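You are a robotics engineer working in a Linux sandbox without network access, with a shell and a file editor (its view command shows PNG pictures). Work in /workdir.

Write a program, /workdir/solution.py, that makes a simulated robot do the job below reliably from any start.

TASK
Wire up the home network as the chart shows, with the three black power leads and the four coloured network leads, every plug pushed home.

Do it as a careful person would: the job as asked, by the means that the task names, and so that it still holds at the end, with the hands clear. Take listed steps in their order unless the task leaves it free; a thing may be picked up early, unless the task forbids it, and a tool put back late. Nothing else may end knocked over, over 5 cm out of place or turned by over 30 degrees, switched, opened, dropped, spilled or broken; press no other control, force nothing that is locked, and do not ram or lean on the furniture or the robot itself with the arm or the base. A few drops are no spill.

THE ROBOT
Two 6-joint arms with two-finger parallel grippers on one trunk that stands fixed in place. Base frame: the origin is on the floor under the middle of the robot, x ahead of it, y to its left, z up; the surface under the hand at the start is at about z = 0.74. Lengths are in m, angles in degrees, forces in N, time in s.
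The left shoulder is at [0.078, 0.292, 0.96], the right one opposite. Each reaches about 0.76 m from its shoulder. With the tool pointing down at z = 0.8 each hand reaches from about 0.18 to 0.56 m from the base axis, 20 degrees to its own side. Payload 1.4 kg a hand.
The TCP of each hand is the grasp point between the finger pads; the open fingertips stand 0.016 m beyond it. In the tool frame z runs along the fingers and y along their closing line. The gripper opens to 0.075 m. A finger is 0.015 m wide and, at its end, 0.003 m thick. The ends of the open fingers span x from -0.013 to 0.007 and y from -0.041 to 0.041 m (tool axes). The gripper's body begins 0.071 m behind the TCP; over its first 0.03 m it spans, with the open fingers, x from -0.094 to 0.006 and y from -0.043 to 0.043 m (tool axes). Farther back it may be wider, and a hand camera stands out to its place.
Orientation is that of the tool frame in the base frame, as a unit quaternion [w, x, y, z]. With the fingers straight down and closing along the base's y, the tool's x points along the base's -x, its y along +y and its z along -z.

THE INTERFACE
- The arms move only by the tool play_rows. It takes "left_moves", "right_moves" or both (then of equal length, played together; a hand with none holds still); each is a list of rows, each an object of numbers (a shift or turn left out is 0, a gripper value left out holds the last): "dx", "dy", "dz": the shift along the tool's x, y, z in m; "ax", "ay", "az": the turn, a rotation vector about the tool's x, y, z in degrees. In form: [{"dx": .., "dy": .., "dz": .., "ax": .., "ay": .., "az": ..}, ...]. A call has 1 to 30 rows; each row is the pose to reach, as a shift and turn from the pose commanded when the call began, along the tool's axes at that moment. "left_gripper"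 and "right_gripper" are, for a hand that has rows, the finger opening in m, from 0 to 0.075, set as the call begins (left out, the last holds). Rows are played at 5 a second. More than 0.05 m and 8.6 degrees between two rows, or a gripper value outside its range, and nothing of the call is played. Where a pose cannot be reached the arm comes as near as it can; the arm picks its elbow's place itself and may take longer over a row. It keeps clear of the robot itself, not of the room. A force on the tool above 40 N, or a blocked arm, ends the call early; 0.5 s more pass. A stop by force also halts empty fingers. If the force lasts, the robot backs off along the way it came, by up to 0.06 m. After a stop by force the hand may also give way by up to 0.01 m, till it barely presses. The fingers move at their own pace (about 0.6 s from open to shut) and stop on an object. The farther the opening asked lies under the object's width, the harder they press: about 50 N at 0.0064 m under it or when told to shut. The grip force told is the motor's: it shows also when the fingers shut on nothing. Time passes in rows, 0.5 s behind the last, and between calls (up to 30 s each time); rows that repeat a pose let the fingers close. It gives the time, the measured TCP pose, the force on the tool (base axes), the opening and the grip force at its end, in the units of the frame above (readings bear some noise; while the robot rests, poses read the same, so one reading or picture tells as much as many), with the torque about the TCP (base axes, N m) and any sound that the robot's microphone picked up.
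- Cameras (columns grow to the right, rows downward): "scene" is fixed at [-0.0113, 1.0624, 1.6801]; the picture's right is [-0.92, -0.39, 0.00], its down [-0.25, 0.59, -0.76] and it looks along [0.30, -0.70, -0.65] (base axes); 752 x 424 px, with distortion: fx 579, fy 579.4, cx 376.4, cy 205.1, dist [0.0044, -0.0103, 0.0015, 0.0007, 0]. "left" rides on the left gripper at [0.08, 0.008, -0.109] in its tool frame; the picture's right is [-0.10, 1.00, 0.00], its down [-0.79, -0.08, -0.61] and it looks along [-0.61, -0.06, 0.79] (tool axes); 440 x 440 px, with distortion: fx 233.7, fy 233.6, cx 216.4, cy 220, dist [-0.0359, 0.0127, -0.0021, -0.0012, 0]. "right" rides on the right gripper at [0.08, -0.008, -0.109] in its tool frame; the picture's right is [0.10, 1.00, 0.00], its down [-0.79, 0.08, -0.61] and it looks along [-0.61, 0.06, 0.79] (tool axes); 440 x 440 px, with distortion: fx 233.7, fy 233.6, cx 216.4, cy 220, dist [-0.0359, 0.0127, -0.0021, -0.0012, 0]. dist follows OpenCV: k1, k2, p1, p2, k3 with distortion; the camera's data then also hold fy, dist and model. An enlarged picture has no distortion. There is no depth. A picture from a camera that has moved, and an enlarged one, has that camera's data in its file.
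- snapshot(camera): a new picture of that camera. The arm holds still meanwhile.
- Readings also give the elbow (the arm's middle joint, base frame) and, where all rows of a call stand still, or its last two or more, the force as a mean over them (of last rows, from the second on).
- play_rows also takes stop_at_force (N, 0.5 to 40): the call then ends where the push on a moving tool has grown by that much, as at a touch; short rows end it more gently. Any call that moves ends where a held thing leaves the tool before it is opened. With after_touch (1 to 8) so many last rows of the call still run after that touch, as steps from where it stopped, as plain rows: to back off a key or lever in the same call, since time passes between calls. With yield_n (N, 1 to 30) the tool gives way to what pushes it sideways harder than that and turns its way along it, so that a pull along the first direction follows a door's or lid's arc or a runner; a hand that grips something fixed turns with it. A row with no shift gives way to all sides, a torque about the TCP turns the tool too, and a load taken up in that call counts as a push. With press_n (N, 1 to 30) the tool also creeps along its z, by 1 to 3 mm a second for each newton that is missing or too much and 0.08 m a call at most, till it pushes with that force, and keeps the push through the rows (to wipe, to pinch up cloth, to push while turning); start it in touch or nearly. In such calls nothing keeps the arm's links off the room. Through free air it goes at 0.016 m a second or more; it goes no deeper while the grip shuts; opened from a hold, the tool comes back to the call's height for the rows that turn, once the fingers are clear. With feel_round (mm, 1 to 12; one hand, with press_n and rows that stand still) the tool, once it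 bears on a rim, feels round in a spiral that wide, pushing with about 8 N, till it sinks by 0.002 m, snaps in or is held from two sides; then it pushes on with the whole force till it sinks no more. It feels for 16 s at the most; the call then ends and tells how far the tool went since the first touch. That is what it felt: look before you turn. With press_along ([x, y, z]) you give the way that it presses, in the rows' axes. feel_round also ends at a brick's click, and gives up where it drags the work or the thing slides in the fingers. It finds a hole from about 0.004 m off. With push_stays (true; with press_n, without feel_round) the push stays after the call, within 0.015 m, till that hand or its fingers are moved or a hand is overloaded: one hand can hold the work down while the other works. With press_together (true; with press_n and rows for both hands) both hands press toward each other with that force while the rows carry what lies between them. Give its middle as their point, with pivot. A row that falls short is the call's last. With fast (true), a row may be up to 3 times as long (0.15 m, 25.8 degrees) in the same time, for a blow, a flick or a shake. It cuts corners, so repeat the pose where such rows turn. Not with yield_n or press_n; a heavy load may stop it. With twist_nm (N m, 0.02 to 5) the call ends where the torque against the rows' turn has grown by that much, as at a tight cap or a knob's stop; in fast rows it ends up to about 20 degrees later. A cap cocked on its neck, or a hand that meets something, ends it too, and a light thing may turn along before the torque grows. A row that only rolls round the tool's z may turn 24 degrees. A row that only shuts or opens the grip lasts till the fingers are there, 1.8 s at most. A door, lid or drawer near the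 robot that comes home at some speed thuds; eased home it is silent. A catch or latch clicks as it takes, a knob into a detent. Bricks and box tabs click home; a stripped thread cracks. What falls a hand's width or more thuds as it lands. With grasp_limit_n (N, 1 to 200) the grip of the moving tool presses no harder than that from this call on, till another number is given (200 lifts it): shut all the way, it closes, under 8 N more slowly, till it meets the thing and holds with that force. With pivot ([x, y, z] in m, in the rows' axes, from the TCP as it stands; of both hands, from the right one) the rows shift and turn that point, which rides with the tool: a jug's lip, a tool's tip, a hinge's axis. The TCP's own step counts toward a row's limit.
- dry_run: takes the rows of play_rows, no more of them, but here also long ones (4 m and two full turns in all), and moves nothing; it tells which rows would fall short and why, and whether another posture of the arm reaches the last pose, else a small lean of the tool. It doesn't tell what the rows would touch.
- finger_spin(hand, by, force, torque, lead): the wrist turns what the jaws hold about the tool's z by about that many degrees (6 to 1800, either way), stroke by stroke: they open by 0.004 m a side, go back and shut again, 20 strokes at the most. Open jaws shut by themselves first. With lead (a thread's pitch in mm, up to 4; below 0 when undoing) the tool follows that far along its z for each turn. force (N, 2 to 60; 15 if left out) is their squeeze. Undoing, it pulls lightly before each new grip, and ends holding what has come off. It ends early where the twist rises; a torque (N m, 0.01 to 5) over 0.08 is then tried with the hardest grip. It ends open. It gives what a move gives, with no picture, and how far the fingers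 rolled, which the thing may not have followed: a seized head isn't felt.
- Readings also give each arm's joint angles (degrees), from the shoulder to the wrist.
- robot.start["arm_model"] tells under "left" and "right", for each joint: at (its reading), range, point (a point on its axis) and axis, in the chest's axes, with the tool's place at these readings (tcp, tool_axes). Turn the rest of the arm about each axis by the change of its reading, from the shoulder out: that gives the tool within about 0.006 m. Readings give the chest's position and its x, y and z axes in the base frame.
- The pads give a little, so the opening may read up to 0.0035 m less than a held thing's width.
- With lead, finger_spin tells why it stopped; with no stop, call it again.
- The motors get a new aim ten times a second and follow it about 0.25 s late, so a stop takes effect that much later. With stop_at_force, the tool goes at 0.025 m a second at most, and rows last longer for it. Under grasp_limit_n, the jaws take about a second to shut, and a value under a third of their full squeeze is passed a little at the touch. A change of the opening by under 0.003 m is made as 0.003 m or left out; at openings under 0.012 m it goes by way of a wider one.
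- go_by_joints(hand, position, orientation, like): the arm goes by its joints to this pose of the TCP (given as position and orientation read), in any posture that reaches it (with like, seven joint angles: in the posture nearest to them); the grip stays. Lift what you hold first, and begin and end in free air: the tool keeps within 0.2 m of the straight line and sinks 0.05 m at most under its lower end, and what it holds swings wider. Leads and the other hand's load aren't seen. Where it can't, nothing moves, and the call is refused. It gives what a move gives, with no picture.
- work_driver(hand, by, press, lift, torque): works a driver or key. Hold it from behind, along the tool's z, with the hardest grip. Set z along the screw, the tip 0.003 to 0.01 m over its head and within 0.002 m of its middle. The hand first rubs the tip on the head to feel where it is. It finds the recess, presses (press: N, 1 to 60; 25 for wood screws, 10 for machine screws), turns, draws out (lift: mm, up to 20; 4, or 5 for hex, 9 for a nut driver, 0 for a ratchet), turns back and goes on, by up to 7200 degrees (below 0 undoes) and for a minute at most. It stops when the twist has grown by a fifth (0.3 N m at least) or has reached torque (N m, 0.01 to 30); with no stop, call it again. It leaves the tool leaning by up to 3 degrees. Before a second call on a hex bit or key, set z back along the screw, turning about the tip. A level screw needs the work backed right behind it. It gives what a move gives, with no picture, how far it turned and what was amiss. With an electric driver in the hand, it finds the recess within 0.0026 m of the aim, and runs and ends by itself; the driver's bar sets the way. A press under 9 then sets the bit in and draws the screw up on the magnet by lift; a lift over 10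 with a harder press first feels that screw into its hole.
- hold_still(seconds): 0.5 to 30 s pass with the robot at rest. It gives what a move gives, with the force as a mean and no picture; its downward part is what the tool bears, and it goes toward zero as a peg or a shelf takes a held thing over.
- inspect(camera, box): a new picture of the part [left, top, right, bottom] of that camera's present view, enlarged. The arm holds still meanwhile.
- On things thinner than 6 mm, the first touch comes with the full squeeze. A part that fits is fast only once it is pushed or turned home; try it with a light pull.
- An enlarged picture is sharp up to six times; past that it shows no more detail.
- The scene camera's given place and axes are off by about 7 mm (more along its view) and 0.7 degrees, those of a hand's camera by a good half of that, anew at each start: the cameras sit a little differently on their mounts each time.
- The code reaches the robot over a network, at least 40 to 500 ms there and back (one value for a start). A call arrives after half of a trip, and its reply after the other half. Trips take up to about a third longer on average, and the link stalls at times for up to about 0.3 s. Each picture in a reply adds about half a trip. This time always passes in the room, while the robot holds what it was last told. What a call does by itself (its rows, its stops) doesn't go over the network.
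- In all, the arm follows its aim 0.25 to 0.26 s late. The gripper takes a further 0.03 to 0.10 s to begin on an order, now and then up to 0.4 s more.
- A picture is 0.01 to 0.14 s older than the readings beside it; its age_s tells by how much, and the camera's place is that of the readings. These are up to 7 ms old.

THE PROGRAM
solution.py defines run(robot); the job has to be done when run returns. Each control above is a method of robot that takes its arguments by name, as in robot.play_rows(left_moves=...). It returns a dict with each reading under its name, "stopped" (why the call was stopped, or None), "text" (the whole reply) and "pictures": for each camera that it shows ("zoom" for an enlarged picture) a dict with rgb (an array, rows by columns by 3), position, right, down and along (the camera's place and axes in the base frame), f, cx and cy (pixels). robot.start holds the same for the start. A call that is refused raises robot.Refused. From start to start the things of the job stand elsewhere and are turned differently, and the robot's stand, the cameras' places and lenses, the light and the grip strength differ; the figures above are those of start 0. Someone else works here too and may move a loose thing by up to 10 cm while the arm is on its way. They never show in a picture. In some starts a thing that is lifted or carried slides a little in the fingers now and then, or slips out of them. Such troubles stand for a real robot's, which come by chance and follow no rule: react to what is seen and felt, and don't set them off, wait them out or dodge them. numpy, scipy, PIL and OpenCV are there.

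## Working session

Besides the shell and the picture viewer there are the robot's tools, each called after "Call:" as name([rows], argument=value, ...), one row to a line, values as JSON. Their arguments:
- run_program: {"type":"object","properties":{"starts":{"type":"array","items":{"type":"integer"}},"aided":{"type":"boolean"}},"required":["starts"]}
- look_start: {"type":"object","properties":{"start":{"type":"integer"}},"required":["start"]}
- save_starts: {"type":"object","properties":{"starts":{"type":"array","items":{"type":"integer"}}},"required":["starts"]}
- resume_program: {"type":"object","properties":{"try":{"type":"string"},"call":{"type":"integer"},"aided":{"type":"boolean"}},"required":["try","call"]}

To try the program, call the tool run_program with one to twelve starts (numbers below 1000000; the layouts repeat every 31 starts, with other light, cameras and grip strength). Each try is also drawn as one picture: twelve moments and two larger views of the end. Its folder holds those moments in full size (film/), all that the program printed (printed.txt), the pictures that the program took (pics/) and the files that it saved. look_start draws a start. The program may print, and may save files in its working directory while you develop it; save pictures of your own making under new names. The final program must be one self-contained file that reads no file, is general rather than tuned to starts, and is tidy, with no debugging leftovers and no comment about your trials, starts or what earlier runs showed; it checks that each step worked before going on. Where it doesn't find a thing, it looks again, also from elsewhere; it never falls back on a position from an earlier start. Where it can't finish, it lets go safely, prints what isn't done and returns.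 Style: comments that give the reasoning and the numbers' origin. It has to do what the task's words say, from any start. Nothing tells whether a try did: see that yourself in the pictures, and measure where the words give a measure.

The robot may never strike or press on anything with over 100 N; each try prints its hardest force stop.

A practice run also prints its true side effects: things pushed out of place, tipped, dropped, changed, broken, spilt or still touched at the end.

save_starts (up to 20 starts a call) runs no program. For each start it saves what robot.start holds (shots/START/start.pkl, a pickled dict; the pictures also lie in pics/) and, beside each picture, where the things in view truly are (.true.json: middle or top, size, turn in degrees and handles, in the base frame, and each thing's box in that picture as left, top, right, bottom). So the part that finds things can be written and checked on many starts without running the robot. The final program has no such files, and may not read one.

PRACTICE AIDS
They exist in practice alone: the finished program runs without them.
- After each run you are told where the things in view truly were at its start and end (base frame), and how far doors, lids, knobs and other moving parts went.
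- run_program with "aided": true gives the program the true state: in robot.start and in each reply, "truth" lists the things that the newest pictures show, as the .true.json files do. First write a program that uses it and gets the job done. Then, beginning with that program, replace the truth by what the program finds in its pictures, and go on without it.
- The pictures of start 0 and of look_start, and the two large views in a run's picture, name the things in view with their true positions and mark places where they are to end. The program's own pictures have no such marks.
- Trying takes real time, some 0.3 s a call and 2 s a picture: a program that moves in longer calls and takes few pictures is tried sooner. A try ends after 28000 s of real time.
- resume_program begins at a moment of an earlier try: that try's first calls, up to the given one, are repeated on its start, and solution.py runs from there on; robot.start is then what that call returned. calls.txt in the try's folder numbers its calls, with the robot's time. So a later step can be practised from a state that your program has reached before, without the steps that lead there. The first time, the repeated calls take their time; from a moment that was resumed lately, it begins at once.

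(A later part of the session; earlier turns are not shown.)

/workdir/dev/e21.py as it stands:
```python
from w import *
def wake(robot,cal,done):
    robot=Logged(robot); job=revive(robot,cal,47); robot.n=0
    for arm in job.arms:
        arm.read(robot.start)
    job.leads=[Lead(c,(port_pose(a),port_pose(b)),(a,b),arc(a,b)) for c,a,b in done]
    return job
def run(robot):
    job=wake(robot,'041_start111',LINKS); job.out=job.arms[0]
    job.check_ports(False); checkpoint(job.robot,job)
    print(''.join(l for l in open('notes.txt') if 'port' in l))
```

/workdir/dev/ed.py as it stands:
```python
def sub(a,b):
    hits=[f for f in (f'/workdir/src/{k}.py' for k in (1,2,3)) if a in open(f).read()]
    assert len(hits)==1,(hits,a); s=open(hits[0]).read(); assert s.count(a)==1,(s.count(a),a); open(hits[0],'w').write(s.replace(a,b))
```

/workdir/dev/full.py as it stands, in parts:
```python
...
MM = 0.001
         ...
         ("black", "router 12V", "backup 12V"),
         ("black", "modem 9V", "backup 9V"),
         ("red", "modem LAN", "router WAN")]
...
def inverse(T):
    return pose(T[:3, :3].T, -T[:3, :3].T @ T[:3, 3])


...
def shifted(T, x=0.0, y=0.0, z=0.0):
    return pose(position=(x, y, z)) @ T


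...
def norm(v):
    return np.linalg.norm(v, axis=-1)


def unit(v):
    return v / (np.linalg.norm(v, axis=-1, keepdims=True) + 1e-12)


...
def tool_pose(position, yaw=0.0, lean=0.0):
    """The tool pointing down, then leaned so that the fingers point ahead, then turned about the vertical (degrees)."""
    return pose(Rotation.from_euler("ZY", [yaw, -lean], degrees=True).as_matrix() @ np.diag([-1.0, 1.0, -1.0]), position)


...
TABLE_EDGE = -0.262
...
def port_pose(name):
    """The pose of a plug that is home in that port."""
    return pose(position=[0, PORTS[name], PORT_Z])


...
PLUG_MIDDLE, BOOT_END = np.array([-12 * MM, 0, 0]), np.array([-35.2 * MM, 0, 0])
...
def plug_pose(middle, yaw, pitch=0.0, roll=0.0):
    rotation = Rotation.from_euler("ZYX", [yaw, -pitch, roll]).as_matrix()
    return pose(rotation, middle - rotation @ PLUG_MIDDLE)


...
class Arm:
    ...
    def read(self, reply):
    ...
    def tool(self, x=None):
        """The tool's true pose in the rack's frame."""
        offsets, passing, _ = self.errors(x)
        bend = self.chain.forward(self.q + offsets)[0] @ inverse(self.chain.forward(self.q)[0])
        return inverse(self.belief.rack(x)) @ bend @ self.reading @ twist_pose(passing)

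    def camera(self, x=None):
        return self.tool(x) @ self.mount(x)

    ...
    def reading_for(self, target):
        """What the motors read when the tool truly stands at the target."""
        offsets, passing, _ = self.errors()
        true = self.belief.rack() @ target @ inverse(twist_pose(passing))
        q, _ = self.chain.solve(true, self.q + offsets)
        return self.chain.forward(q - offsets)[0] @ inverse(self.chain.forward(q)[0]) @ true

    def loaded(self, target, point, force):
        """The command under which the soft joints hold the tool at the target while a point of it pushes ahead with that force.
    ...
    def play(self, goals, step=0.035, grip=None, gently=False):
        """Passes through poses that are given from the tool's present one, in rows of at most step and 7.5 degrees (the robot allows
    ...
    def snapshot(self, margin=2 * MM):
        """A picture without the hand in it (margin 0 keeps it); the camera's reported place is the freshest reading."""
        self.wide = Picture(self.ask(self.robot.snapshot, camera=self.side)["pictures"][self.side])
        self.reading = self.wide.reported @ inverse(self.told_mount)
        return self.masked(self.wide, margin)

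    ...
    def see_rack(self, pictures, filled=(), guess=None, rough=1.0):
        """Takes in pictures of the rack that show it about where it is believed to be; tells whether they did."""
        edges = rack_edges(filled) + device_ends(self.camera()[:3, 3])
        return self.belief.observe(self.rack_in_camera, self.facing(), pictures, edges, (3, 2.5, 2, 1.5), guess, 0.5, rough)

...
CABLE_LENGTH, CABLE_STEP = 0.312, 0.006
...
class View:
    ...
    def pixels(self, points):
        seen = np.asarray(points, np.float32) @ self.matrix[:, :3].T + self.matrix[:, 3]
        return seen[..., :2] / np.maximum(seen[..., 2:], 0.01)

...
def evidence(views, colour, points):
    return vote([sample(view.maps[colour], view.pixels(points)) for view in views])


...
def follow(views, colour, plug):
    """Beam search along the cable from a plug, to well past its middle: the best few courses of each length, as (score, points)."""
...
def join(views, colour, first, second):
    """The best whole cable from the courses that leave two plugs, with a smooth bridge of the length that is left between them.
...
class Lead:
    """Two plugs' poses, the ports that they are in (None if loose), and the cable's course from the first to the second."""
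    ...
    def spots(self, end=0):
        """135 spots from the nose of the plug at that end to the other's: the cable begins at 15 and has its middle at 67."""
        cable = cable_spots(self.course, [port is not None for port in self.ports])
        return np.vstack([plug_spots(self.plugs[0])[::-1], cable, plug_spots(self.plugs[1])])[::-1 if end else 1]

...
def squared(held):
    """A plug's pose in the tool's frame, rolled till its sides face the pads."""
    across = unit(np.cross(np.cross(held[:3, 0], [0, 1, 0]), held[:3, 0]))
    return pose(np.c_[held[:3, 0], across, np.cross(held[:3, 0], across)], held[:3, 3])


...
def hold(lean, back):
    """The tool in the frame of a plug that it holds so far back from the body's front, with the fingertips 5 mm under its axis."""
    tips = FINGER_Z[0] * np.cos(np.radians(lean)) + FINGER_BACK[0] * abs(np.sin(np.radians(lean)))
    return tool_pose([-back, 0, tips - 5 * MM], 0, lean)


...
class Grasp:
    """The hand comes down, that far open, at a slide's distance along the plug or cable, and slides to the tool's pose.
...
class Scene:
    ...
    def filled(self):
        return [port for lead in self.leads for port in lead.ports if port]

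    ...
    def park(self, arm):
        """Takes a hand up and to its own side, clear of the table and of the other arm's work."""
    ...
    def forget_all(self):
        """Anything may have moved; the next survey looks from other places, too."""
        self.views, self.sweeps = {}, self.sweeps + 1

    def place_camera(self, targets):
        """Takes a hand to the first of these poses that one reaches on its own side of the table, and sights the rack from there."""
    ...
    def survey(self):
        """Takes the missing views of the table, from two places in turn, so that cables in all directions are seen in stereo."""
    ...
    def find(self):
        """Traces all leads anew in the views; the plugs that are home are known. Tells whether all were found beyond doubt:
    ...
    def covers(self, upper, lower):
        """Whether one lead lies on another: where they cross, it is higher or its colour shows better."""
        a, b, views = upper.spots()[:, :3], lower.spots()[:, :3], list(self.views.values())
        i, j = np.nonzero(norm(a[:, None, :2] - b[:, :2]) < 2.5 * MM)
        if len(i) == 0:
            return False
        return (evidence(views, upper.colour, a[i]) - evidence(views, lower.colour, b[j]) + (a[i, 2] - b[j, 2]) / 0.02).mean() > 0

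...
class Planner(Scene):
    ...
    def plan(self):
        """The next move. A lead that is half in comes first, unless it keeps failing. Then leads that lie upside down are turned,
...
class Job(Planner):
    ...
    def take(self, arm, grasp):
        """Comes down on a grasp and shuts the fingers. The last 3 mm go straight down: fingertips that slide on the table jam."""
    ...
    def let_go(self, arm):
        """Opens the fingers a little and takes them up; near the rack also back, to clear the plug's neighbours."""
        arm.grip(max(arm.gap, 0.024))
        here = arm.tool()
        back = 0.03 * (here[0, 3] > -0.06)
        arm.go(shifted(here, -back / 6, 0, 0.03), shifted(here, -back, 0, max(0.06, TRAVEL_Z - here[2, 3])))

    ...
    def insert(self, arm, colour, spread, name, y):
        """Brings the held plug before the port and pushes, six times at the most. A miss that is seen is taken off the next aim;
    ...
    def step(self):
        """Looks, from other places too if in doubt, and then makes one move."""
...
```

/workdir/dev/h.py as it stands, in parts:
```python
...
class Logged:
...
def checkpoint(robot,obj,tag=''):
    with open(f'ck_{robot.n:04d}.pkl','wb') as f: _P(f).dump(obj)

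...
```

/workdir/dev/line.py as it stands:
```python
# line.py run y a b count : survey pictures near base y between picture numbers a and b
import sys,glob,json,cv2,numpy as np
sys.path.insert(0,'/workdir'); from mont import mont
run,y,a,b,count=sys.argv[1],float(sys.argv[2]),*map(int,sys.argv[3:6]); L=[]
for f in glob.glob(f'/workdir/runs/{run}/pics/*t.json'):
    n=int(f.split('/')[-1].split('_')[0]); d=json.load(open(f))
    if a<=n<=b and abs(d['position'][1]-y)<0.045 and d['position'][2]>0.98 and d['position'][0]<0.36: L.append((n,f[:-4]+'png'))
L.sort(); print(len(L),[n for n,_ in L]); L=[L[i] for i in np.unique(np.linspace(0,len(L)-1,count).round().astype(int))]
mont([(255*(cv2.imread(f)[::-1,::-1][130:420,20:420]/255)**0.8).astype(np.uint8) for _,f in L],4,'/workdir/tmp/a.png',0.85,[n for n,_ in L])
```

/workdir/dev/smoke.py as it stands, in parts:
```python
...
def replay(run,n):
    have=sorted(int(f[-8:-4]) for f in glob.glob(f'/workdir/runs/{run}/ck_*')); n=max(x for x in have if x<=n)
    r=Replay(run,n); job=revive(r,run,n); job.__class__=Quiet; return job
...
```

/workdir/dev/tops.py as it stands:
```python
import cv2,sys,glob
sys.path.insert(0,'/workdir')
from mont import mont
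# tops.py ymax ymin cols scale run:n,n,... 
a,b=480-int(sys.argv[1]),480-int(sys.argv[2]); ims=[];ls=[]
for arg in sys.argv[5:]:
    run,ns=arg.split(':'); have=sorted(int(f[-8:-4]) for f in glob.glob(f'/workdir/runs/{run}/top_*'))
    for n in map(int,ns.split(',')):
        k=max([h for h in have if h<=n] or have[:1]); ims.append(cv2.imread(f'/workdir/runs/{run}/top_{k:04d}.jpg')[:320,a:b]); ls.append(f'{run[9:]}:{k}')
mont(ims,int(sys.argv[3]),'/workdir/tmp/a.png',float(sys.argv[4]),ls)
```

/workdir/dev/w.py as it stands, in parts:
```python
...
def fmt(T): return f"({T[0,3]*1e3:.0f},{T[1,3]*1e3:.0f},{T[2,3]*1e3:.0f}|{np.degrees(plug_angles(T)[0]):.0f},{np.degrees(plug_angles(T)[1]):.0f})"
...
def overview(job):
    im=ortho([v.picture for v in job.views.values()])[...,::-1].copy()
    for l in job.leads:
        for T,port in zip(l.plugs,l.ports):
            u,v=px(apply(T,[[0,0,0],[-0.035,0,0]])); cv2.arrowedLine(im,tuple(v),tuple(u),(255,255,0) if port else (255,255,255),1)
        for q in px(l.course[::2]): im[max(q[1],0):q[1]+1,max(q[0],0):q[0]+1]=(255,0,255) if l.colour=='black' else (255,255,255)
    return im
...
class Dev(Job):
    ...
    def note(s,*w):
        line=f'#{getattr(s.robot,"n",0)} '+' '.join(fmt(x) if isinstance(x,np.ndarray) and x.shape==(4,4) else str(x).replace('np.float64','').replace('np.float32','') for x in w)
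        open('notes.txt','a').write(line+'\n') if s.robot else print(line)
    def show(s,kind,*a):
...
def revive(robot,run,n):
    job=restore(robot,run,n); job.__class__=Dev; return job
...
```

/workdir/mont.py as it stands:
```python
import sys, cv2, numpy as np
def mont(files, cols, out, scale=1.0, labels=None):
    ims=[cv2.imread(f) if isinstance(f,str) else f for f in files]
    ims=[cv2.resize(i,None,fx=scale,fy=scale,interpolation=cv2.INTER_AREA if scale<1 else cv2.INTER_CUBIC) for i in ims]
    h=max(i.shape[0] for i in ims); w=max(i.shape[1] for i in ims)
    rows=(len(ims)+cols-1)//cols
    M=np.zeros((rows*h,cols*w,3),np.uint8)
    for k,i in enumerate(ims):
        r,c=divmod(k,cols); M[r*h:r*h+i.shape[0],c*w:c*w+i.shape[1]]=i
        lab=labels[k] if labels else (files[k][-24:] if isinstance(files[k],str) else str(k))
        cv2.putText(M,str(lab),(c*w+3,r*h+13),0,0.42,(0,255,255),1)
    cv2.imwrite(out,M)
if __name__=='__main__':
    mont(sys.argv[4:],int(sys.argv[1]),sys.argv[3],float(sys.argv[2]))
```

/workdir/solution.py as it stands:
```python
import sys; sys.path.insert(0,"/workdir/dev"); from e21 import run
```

```bash
cd /workdir; cat > dev/e22.py <<'E'
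from e21 import *
def run(robot):
    job=wake(robot,'041_start111',LINKS); job.out=job.arms[0]
    name='backup 12V'; port=port_pose(name)
    arm=job.place_camera([tool_pose([-0.05, PORTS[name], 0.14], 0, 25)])
    grasp=Grasp(port,hold(35,0.025),0.024)
    arm.go(shifted(grasp.tool,-0.01,0,0.05),grip=0.024); arm.see_rack([arm.snapshot()],job.filled())
    job.take(arm,grasp); print('gap',arm.gap,arm.sounds)
    arm.held=inverse(arm.tool())@port
    held=squared(arm.held); command=arm.reading_for(arm.tool())
    for x,f in PUSH[:5]:
        p=arm.loaded(shifted(port,x*MM)@inverse(held),held[:3,3],f); arm.play([inverse(command)@p]*3); command=p
        print(x,f,arm.force,np.round(((arm.tool()@held)[:3,3]-port[:3,3])/MM,1),arm.sounds)
    arm.play([inverse(command) @ arm.loaded(shifted(port,x*MM)@inverse(held), held[:3, 3], share * 28) for x, share in ((2, 0.6), (2, 0.3), (2, 0), (2, 0))])
    job.let_go(arm); print(arm.sounds)
    job.place_camera([tool_pose([-0.05, PORTS[name], 0.14], 0, 25)]); job.park(arm)
E
echo 'import sys; sys.path.insert(0,"/workdir/dev"); from e22 import run' > solution.py
```

```text
(no output)
```

Call:
resume_program(try="040_start111", call=1051)

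```text
start 111: the program ran to its end; ended at 1622 s after 22 calls; force stops 0; side effects: none; picture: runs/044_start111/film.png
truly, at the start (base frame, m): network lead middle [0.321, 0.236, 0.743]; network plug middle [0.422, 0.273, 0.746], turned -85.0 degrees; network plug middle [0.428, 0.219, 0.746], turned -85.0 degrees; power lead middle [0.319, 0.142, 0.743]; power plug middle [0.425, 0.158, 0.746], turned -96.0 degrees; power plug middle [0.419, 0.105, 0.746], turned -96.0 degrees; power lead middle [0.354, 0.016, 0.743]; power plug middle [0.458, 0.044, 0.746], turned -90.0 degrees; power plug middle [0.458, -0.011, 0.746], turned -90.0 degrees; network lead middle [0.295, 0.001, 0.745]; network plug middle [0.399, 0.033, 0.746], turned -87.0 degrees; network plug middle [0.4, -0.021, 0.746], turned -87.0 degrees; power lead middle [0.266, -0.127, 0.743]; power plug middle [0.353, -0.066, 0.746], turned -70.0 degrees; power plug middle [0.372, -0.117, 0.746], turned -70.0 degrees; network lead middle [0.273, -0.302, 0.743]
truly, at the end (base frame, m): network lead middle [0.399, 0.171, 0.77]; network plug middle [0.496, 0.101, 0.785], turned -91.0 degrees; power lead middle [0.416, 0.082, 0.772]; power plug middle [0.494, 0.202, 0.785], turned -90.0 degrees; power plug middle [0.495, -0.036, 0.785], turned -91.0 degrees; power lead middle [0.428, 0.021, 0.762]; power plug middle [0.495, 0.141, 0.785], turned -90.0 degrees; power plug middle [0.494, -0.074, 0.786], turned -90.0 degrees; network lead middle [0.412, -0.095, 0.772]; network plug middle [0.496, 0.018, 0.785], turned -88.0 degrees; network plug middle [0.496, -0.207, 0.785], turned -91.0 degrees; power lead middle [0.395, -0.144, 0.764]; power plug middle [0.495,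 -0.112, 0.785], turned -90.0 degrees; power plug middle [0.495, -0.169, 0.785], turned -89.0 degrees; network lead middle [0.397, -0.312, 0.77]; network plug middle [0.496, -0.245, 0.785], turned -89.0 degrees
gap 0.0112 []
1 12 [-11.7  -1.7  -1.8] [ 3.3 -0.9  1.6] []
3 16 [-14.6  -2.2   2.9] [ 4.5 -1.5  1.4] []
5 20 [-17.8  -1.7   4.9] [ 5.2 -1.9  1.8] []
6 24 [-20.8  -2.8  -2.4] [ 6.1 -2.   2.9] []
7 28 [-23.8  -3.1  -1.4] [ 7.1 -2.1  3.4] []
[]
```

```bash
cd /workdir; rm -f tmp/a.png; cd dev; python brief.py 039_start88 0 400 | cut -c1-170 | head -70; ls ../runs/039_start88 | grep top_ | head -20 | tr '\n' ' '; python tops.py 480 60 3 1.3 039_start88:80,111,150,190,230,270
```

```text
85 CLEAR red modem LAN 0.0 (-143,214,6|2,-2) (-118,399,6|14,-0) left 0.0 g2.9 laid
111 CLEAR red modem LAN 0.14 (-147,160,7|-51,2) (-119,338,6|-17,-0) left 0.14 g3.2 laid
 (find [(1.57), (1.59), (0.78)] 3.94)
134 CLEAR black router 12V 0.0 (-89,139,6|13,0) (-89,186,6|17,-0) left 0.0 g2.2 laid
155 CLEAR black router 12V 0.01 (-75,87,6|8,-0) (-75,132,6|17,-0) left 0.01 g1.4 laid
 (find [(1.57), (1.33), (0.49)] 3.4)
 (find [(1.58), (1.6), (0.53)] 3.71)
198 CLEAR red modem LAN 0.02 (-131,319,16|-17,-2) (-118,341,6|-6,-0) left 0.02 g3.2 laid
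223 CLEAR yellow router LAN2 0.03 (-65,6,7|0,0) (-65,53,6|12,-0) left 0.03 g2.9 laid
243 CLEAR yellow router LAN2 0.0 (-65,-49,6|-6,-1) (-65,-2,6|5,-0) left 0.0 g2.9 laid
260 CLEAR green switch 3 0.07 (-42,-315,6|-8,0) (-64,-409,6|-17,-0) right 0.07 g3.2 laid
283 CLEAR green switch 3 0.07 (-34,-263,6|12,0) (-63,-351,6|0,-0) right 0.07 g2.9 laid
308 blue switch 2 r 0.0 (-71,-170,5|-5,-0) o(-83,-222,6|-3,0) g12.6 HOME
351 blue wall LOFT r 0.0 (-47,-251,6|-29,1) g13.0 HOME
top_0072.jpg top_0111.jpg top_0134.jpg top_0155.jpg top_0173.jpg top_0198.jpg top_0223.jpg top_0243.jpg top_0260.jpg top_0283.jpg top_0305.jpg top_0348.jpg top_0398.jpg top_0445.jpg top_0489.jpg top_0538.jpg top_0587.jpg top_0633.jpg top_0683.jpg top_0733.jpg 
```

View /workdir/tmp/a.png

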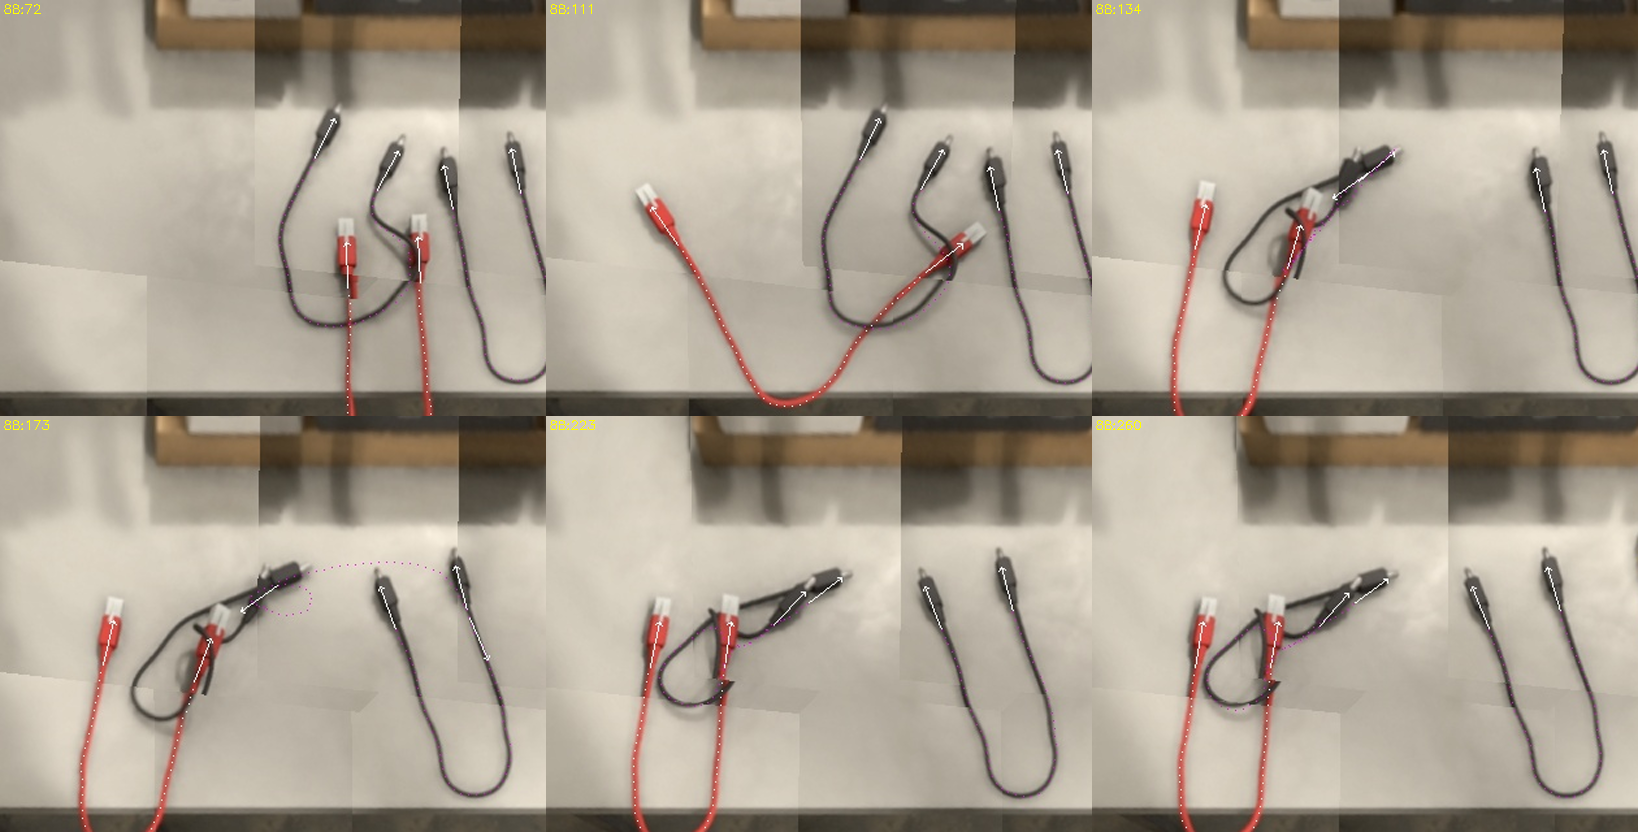

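```bash
cd /workdir; cp -r src bak040src; cat > /tmp/e.py <<'E'
from ed import sub
sub('''    def covers(self, upper, lower):
        """Whether one lead lies on another: where they cross, it is higher or its colour shows better."""
        a, b, views = upper.spots()[:, :3], lower.spots()[:, :3], list(self.views.values())
        i, j = np.nonzero(norm(a[:, None, :2] - b[:, :2]) < 2.5 * MM)
        if len(i) == 0:
            return False
        return (evidence(views, upper.colour, a[i]) - evidence(views, lower.colour, b[j]) + (a[i, 2] - b[j, 2]) / 0.02).mean() > 0
''','''    def covers(self, upper, colour, spots):
        """The indices of those spots of a lead of that colour that another lead crosses, if that one lies on top:
        it is higher there, or its colour shows better."""
        a, b, views = upper.spots()[:, :3], spots[:, :3], list(self.views.values())
        i, j = np.nonzero(norm(a[:, None, :2] - b[:, :2]) < 2.5 * MM)
        if len(i) and (evidence(views, upper.colour, a[i]) - evidence(views, colour, b[j]) + (a[i, 2] - b[j, 2]) / 0.02).mean() > 0:
            return j.tolist()
        return []
''')
sub('''        roofs = [other.course for other in self.leads if all(other.ports) and self.covers(other, lead)]
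''','''        roofs = [other.course for other in self.leads if all(other.ports) and self.covers(other, lead.colour, lead.spots())]
        pinned = [index for other in self.leads if other is not lead and not all(other.ports)
                  for index in self.covers(other, lead.colour, lead.spots(end)[:24])]
        self.note("pinned", pinned) if pinned else None  #DEV
''')
sub('''                back = shifted(grasp.tool, *(-0.015 * frame[:2, 0]), 0.012)
                path = [back, shifted(back, z=max(0, height - source[2] - 0.012))]
''','''                # It is first drawn out backwards from under a lead that lies on it, which would else be hooked and twisted.
                path = [shifted(grasp.tool, *(-back * frame[:2, 0]), 0.012) for back in (0.015, 0.016 + 0.003 * max(pinned, default=0))]
                path += [shifted(path[-1], z=max(0, height - source[2] - 0.012))]
''')
sub('''if self.covers(other, lead)]
            covering''','''if self.covers(other, lead.colour, lead.spots())]
            covering''')
E
cd dev; PYTHONPATH=. python /tmp/e.py; python ../build.py
cat > e23.py <<'E'
from w import *
def steps(robot,run,n,count):
    robot=Logged(robot); job=revive(robot,run,n)
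    for k in range(count):
        try: job.step()
        except Trouble as t: job.note('TROUBLE',t); job.forget_all(); job.park(job.out)
        job.survey(); checkpoint(robot,job)
    job.find(); print(''.join(l[:150] for l in open('notes.txt') if 'plug' not in l[:12]))
E
ls ../runs/039_start88 | grep ck_ | head -4; cat > /tmp/t.py <<'E'
from smoke import *
job=replay('039_start88',111); job.find(); m=job.plan(); print(m.cost,[np.round(T[:3,3]*1e3) for T in [m.grasp.tool]+m.path])
E
PYTHONPATH=. python /tmp/t.py
```

```text
2085 lines; too long: [(1654, 136)]
unused ['run']
ck_0072.pkl
ck_0111.pkl
ck_0134.pkl
ck_0155.pklTraceback (most recent call last):
  File "/tmp/t.py", line 1, in <module>
    from smoke import *
  File "/workdir/dev/smoke.py", line 1, in <module>
    from w import *
  File "/workdir/dev/w.py", line 2, in <module>
    import full
  File "/workdir/dev/full.py", line 17, in <module>
    import cv2
ModuleNotFoundError: No module named 'cv2'
```

```bash
cd /workdir/dev; echo $PYTHONPATH; cp /tmp/t.py t70.py; python t70.py
```

```text
#111 pinned [8, 9]
#111 CLEAR red modem LAN 0.14 (-147,160,7|-51,2) (-119,338,6|-17,-0) left 0.14
0.14363613148272775 [array([-177.,  198.,   19.]), array([-187.,  209.,   31.]), array([-206.,  230.,   31.]), array([-206.,  230.,   58.]), array([-166.,  353.,   61.]), array([-166.,  353.,   39.]), array([-166.,  353.,   19.])]
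```

```bash
cd /workdir; cat > solution.py <<'E'
import sys; sys.path.insert(0,"/workdir/dev"); from e23 import steps
def run(robot): steps(robot,'039_start88',111,1)
E
```

```text
(no output)
```

Call:
resume_program(try="039_start88", call=111)

```text
start 88: the program ran to its end; ended at 248 s after 24 calls; force stops 0; side effects: none; picture: runs/045_start88/film.png
truly, at the start (base frame, m): network lead middle [0.25, 0.21, 0.743]; network plug middle [0.353, 0.242, 0.746], turned -88.0 degrees; network plug middle [0.356, 0.188, 0.746], turned -88.0 degrees; power lead middle [0.344, 0.246, 0.746]; power plug middle [0.446, 0.254, 0.746], turned -117.0 degrees; power plug middle [0.421, 0.206, 0.746], turned -117.0 degrees; power lead middle [0.315, 0.117, 0.743]; power plug middle [0.41, 0.166, 0.746], turned -77.0 degrees; power plug middle [0.422, 0.113, 0.746], turned -77.0 degrees; network lead middle [0.328, 0.008, 0.743]; network plug middle [0.433, 0.034, 0.746], turned -90.0 degrees; network plug middle [0.433, -0.02, 0.746], turned -90.0 degrees; power lead middle [0.308, -0.081, 0.743]; power plug middle [0.411, -0.05, 0.746], turned -88.0 degrees; power plug middle [0.413, -0.104, 0.746], turned -88.0 degrees; network lead middle [0.315, -0.158, 0.743]
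truly, at the end (base frame, m): network lead middle [0.276, 0.413, 0.743]; network plug middle [0.381, 0.421, 0.746], turned -103.0 degrees; network plug middle [0.377, 0.37, 0.746], turned -100.0 degrees; power lead middle [0.357, 0.348, 0.748]; power plug middle [0.428, 0.284, 0.746], turned -164.0 degrees; power plug middle [0.378, 0.254, 0.746], turned -174.0 degrees; power lead middle [0.315, 0.117, 0.743]; power plug middle [0.41, 0.166, 0.746], turned -77.0 degrees; power plug middle [0.422, 0.113, 0.746], turned -77.0 degrees; network lead middle [0.328, 0.008, 0.743]; network plug middle [0.433, 0.034, 0.746], turned -90.0 degrees; network plug middle [0.433, -0.02, 0.746], turned -90.0 degrees; power lead middle [0.308, -0.081, 0.743]; power plug middle [0.411, -0.05, 0.746], turned -88.0 degrees; power plug middle [0.413, -0.104, 0.746], turned -88.0 degrees; network lead middle [0.315, -0.158, 0.743]
#111 pinned [8, 9]
#111 CLEAR red modem LAN 0.14 (-147,160,7|-51,2) (-119,338,6|-17,-0) left 0.14
#121 shut 0.0032 [-1.6 -0.5  1.3] [-0.2  0.1 14.7]
#123 laid 0.0032
```

```bash
cd /workdir/dev; rm -f ../tmp/a.png; R=$(ls ../runs | tail -1); python tops.py 480 60 2 1.6 $R:111,999
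```

```text
(no output)
```

View /workdir/tmp/a.png

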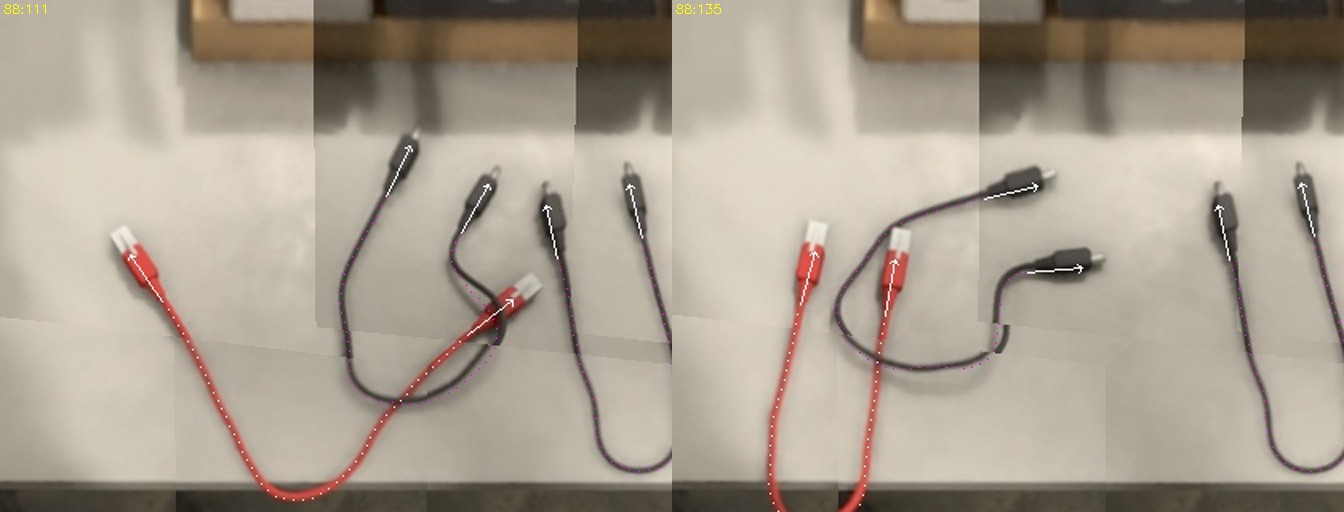

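```bash
cd /workdir; awk '$1>=690 && $1<=830 {printf "%s%s ", $1, substr($4,1,1)}' runs/040_start119/calls.txt; echo; cat runs/040_start119/printed.txt | head -8; cd dev; rm -f ../tmp/a.png; python line.py 040_start119 0.15 380 720 8
```

```text
690p 691p 692p 693p 694p 695p 696s 697p 698s 699p 700s 701p 702s 703p 704s 705p 706s 707p 708s 709p 710s 711p 712s 713p 714s 715p 716s 717p 718p 719s 720p 721s 722p 723s 724p 725s 726p 727s 728p 729p 730s 731i 732p 733s 734i 735p 736s 737i 738p 739p 740p 741p 742p 743p 744p 745p 746p 747i 748p 749s 750i 751p 752s 753i 754p 755p 756p 757p 758p 759p 760p 761p 762p 763p 764p 765p 766s 767p 768s 769p 770s 771p 772s 773p 774s 775p 776s 777p 778s 779p 780p 781p 782p 783p 784p 785p 786p 787p 788p 789p 790p 791p 792s 793p 794s 795p 796s 797p 798s 799p 800s 801p 802s 803i 804p 805s 806i 807p 808s 809i 810p 811p 812p 813p 814p 815p 816p 817p 818p 819p 820i 821p 822s 823i 824p 825s 826i 827p 828p 829p 830p 
Looking afresh: the arm fell short of its aim
Looking afresh: a black plug isn't where it was seen
Looking afresh: stopped in row 4 (right hand): the held thing left the tool
Looking afresh: stopped in row 1 (left hand): the force on the tool passed its limit at 40 N (the readings are from after the stop)
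Looking afresh: the fingers didn't shut on the cable
Looking afresh: a black plug isn't where it was seen
Looking afresh: the fingers didn't shut on the plug's sides
Looking afresh: the fingers didn't shut on the cable
2 [659, 712]
```

View /workdir/tmp/a.png

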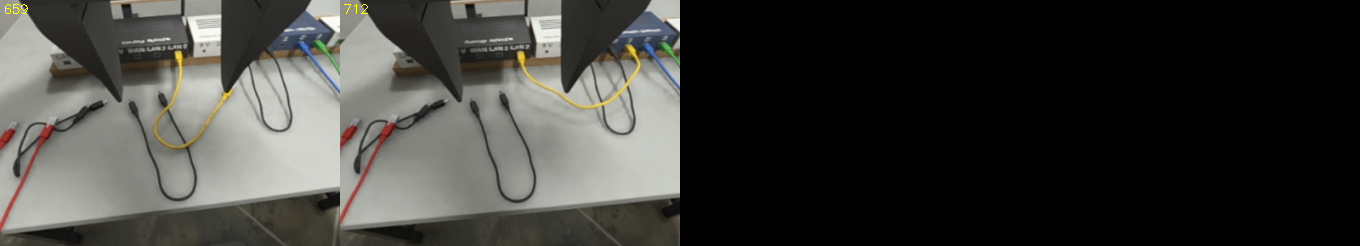

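```bash
cd /workdir; awk '$1>=830 && $1<=1080 {printf "%s", substr($4,1,1); if ($1%10==0) printf "[%s]", $1}' runs/040_start119/calls.txt; echo; cd dev; rm -f ../tmp/a.png; python line.py 040_start119 0.15 760 1300 8
```

```text
p[830]psippppppp[840]spspspspsp[850]spspspspsp[860]spspspspps[870]pspspspspp[880]sppppppppp[890]pppppspsps[900]pspsppspsp[910]spspsppsps[920]pspspspsps[930]pppppppppp[940]pppppspsps[950]ppspsipppp[960]ppsipsipsi[970]psipsipsip[980]psipsipsip[990]sipsipspsp[1000]spspspspps[1010]pspspspsps[1020]ppsipsipsi[1030]ppppspspsp[1040]spspsppsps[1050]pspspspsps[1060]pspspspsps[1070]psppspspsp[1080]
8 [851, 924, 959, 1009, 1076, 1133, 1199, 1241]
```

View /workdir/tmp/a.png

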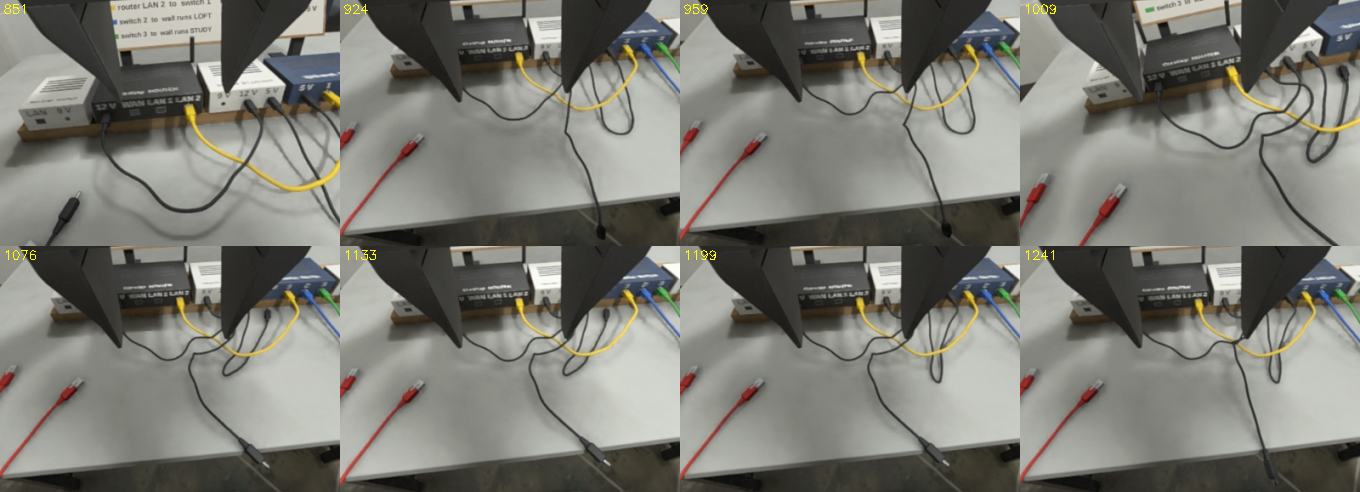

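```bash
cd /workdir; ls runs/040_start119/pics | grep png | sed 's/.png//' | sort -n | awk -F_ '$1>=700 && $1<=1010 {printf "%s%s ", $1, substr($2,1,1)}'; echo; ls runs/040_start119/pics | grep png | sed 's/.png//' | sort -n | head -30 | tr '\n' ' '; head -30 runs/040_start119/calls.txt | awk '{printf "%s%s ", $1, substr($4,1,1)}'
```

```text
702r 704r 706r 710l 712l 714l 716l 717z 719l 720z 722l 723z 733z 735l 736z 738l 739z 753l 755l 757l 759l 761l 763l 765l 767l 769l 771l 773l 776r 778r 780r 782r 784r 788l 789z 791l 792z 794l 795z 805z 807l 808z 810l 811z 824l 826l 828l 830l 832l 835l 837l 851l 853l 855l 857l 859l 861l 862z 864l 865z 867l 868z 880z 882l 883z 885l 886z 892l 893z 901l 903l 905l 907l 909l 911l 913l 915l 917l 919l 921l 924l 926l 928l 931r 933r 935r 937r 939r 942l 957l 959l 962l 964l 966l 969r 971r 973r 975r 977r 980l 982l 984l 986l 988l 990l 992l 1009l 
000_left 000_right 000_scene 005_left 009_left 010_zoom 012_left 013_zoom 016_left 017_zoom 019_left 022_left 024_left 027_left 029_left 033_right 037_right 038_zoom 040_right 041_zoom 044_right 045_zoom 047_right 050_right 052_right 055_right 057_right 060_right 064_left 066_left 1p 2p 3p 4s 5p 6p 7s 8i 9p 10s 11i 12p 13s 14i 15p 16s 17p 18s 19p 20s 21p 22s 23p 24s 25p 26p 27s 28p 29p 30s 
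```

```bash
cd /workdir; python - <<'E'
import glob
calls=[(int(l.split()[0]),l.split()[3]) for l in open('runs/040_start119/calls.txt')]
c=[n for n,k in calls if k in('snapshot','inspect')]
p=sorted((int(f.split('/')[-1].split('_')[0]),f.split('_')[-1][0]) for f in glob.glob('runs/040_start119/pics/*.png'))[3:]
print(len(c),len(p))
print([(a,b,k) for (a,k),b in zip(p,c) if 820<a<1010 and (k=='z' or a in(851,901,924,942,957,959))])
E
```

```text
1669 1669
[(851, 792, 'l'), (862, 803, 'z'), (865, 806, 'z'), (868, 809, 'z'), (880, 820, 'z'), (883, 823, 'z'), (886, 826, 'z'), (893, 833, 'z'), (901, 841, 'l'), (924, 863, 'l'), (942, 881, 'l'), (957, 896, 'l'), (959, 898, 'l')]
```

```bash
cd /workdir; cat > dev/e24.py <<'E'
from e21 import *
def run(robot):
    job=wake(robot,'041_start119',LINKS[:5]); job.out=job.arms[0]; job.upright=set(COLOURS)
    job.leads.append(Lead('black',(port_pose('backup 9V'),shifted(port_pose('modem 9V'),-0.1)),('backup 9V',None),arc('backup 9V','modem 9V')))
    job.survey(); checkpoint(job.robot,job); print(job.robot.n,job.find()); print(open('notes.txt').read())
    job.forget_all(); job.survey(); checkpoint(job.robot,job); print(job.robot.n,job.find())
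E
echo 'import sys; sys.path.insert(0,"/workdir/dev"); from e24 import run' > solution.py
```

```text
(no output)
```

Call:
resume_program(try="040_start119", call=840)

```text
start 119: the program ran to its end; ended at 1449 s after 51 calls; force stops 0; side effects: none; picture: runs/046_start119/film.png
truly, at the start (base frame, m): network lead middle [0.25, 0.21, 0.743]; network plug middle [0.353, 0.242, 0.746], turned -88.0 degrees; network plug middle [0.356, 0.188, 0.746], turned -88.0 degrees; power lead middle [0.344, 0.246, 0.746]; power plug middle [0.446, 0.254, 0.746], turned -117.0 degrees; power plug middle [0.421, 0.206, 0.746], turned -117.0 degrees; power lead middle [0.315, 0.117, 0.743]; power plug middle [0.41, 0.166, 0.746], turned -77.0 degrees; power plug middle [0.422, 0.113, 0.746], turned -77.0 degrees; network lead middle [0.328, 0.008, 0.743]; network plug middle [0.433, 0.034, 0.746], turned -90.0 degrees; network plug middle [0.433, -0.02, 0.746], turned -90.0 degrees; power lead middle [0.308, -0.081, 0.743]; power plug middle [0.411, -0.05, 0.746], turned -88.0 degrees; power plug middle [0.413, -0.104, 0.746], turned -88.0 degrees; network lead middle [0.315, -0.158, 0.743]
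truly, at the end (base frame, m): network lead middle [0.266, 0.398, 0.743]; network plug middle [0.345, 0.307, 0.746], turned -127.0 degrees; power lead middle [0.333, 0.049, 0.758]; power plug middle [0.213, 0.026, 0.664], turned -37.0 degrees; power plug middle [0.495, 0.064, 0.785], turned -90.0 degrees; power lead middle [0.41, 0.134, 0.772]; power plug middle [0.495, 0.241, 0.785], turned -90.0 degrees; power plug middle [0.495, 0.026, 0.785], turned -90.0 degrees; network lead middle [0.413, 0.005, 0.772]; network plug middle [0.496, 0.119, 0.785], turned -89.0 degrees; network plug middle [0.496, -0.107, 0.785], turned -91.0 degrees; power lead middle [0.395, -0.039, 0.763]; power plug middle [0.495, -0.012, 0.785], turned -90.0 degrees; power plug middle [0.495, -0.069, 0.785], turned -90.0 degrees; network lead middle [0.399, -0.213, 0.767]; network plug middle [0.496, -0.145, 0.785], turned -90.0 degrees
26 False
#26 find black [(0.87)] 0.1

51 False
```

```bash
cd /workdir/dev; rm -f ../tmp/a.png; R=$(ls ../runs | tail -1); ls ../runs/$R | grep ck_; python tops.py 400 -250 2 1.2 $R:1,999
```

```text
ck_0026.pkl
ck_0051.pkl
```

View /workdir/tmp/a.png

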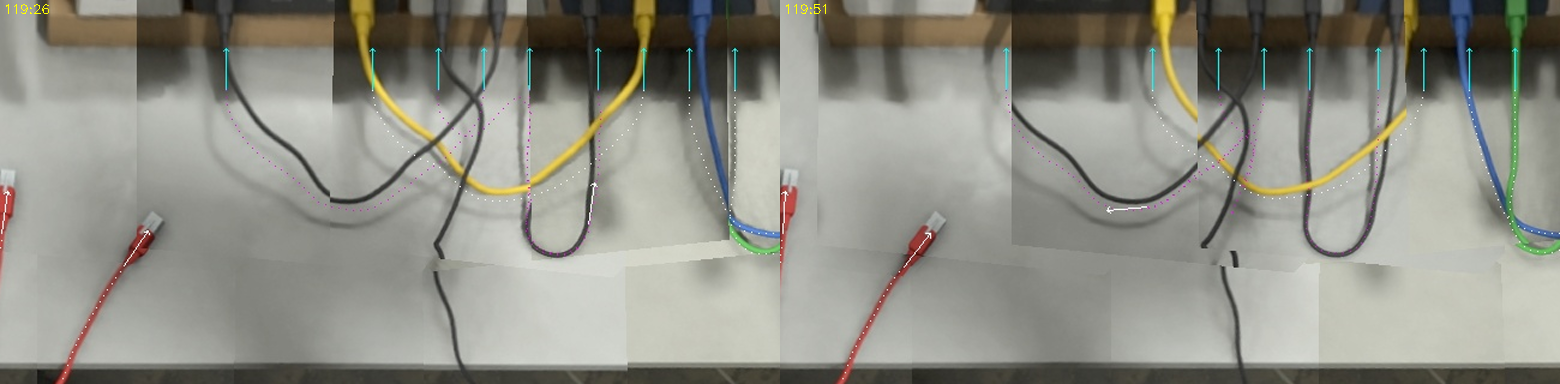

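```bash
cd /workdir; cat > /tmp/e.py <<'E'
from ed import sub
sub('''from collections import Counter
''','''from collections import Counter
from copy import copy
''')
sub('''            values[(self.ground_y > low) & (self.ground_y < high)] = 0

''','''            values[(self.ground_y > low) & (self.ground_y < high)] = 0

    def without(self, colour, points, radii):
        """A copy that says nothing about that colour where these balls show."""
        view, middles = copy(self), self.pixels(points)
        view.maps = {colour: self.maps[colour].copy()}
        for (x, y), size in zip(middles, norm(self.pixels(points + np.outer(radii, self.camera[:3, 0])) - middles)):
            if max(abs(x), abs(y)) < 1000:
                cv2.circle(view.maps[colour], (round(x), round(y)), round(size), 0, -1)
        return view

''')
sub('''def course_ends(found):''','''def overhanging(found):
    """The plug at the far end of a followed cable, if that runs straight on. It can't be seen where it hangs over the table's edge."""
    _, course = max(found, key=lambda option: (len(option[1]), option[0]))
    way = unit((course[-1] - course[-8]) * [1, 1, 0])
    left = CABLE_LENGTH - (len(course) - 2) * CABLE_STEP + norm(BOOT_END - PLUG_MIDDLE)
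    return plug_pose(np.r_[course[-1, :2] + left * way[:2], 6 * MM], np.arctan2(way[1], way[0]))


def course_ends(found):''')
sub('''        views, leads, sure = list(self.views.values()), [], True
        seated''','''        leads, sure = [], True
        seated''')
sub('''            if count:
                ports = [port for lead in unfinished for port in lead.ports if port]
                plugs = [(1.0, port_pose(port)) for port in ports]
''','''            if count:
                # Finished leads are left out, or bits of them would pass for another of their colour.
                views = list(self.views.values())
                for spots in (lead.spots() for lead in finished):
                    views = [view.without(colour, spots[:, :3], spots[:, 3] + 1.5 * MM) for view in views]
                ports = [port for lead in unfinished for port in lead.ports if port]
                plugs = [(1.0, port_pose(port)) for port in ports]
                guesses = [overhanging(follow(views, colour, plug)) for _, plug in plugs]
                plugs += [(0.2, plug) for plug in guesses if plug[0, 3] < TABLE_EDGE]
''')
E
cd dev; python -c "exec(open('/tmp/e.py').read())"; python ../build.py; cat > t71.py <<'E'
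from w import *
import importlib.util
ims=[]
for n in (26,51):
    job=revive(None,'046_start119',n); print(job.find()); l=[l for l in job.leads if l.colour=='black' and not all(l.ports)][0]; print([fmt(p) for p in l.plugs]); ims.append(overview(job)[:380,150:700])
cv2.imwrite('/workdir/tmp/a.png',cv2.resize(np.hstack(ims),None,fx=1.4,fy=1.4))
E
rm -f ../tmp/a.png; python t71.py
```

```text
2109 lines; too long: [(1678, 136)]
unused ['run']
True
['(0,35,45|0,-0)', '(-353,-11,6|-165,-0)']
True
['(0,35,45|0,-0)', '(-353,-14,6|-164,-0)']
```

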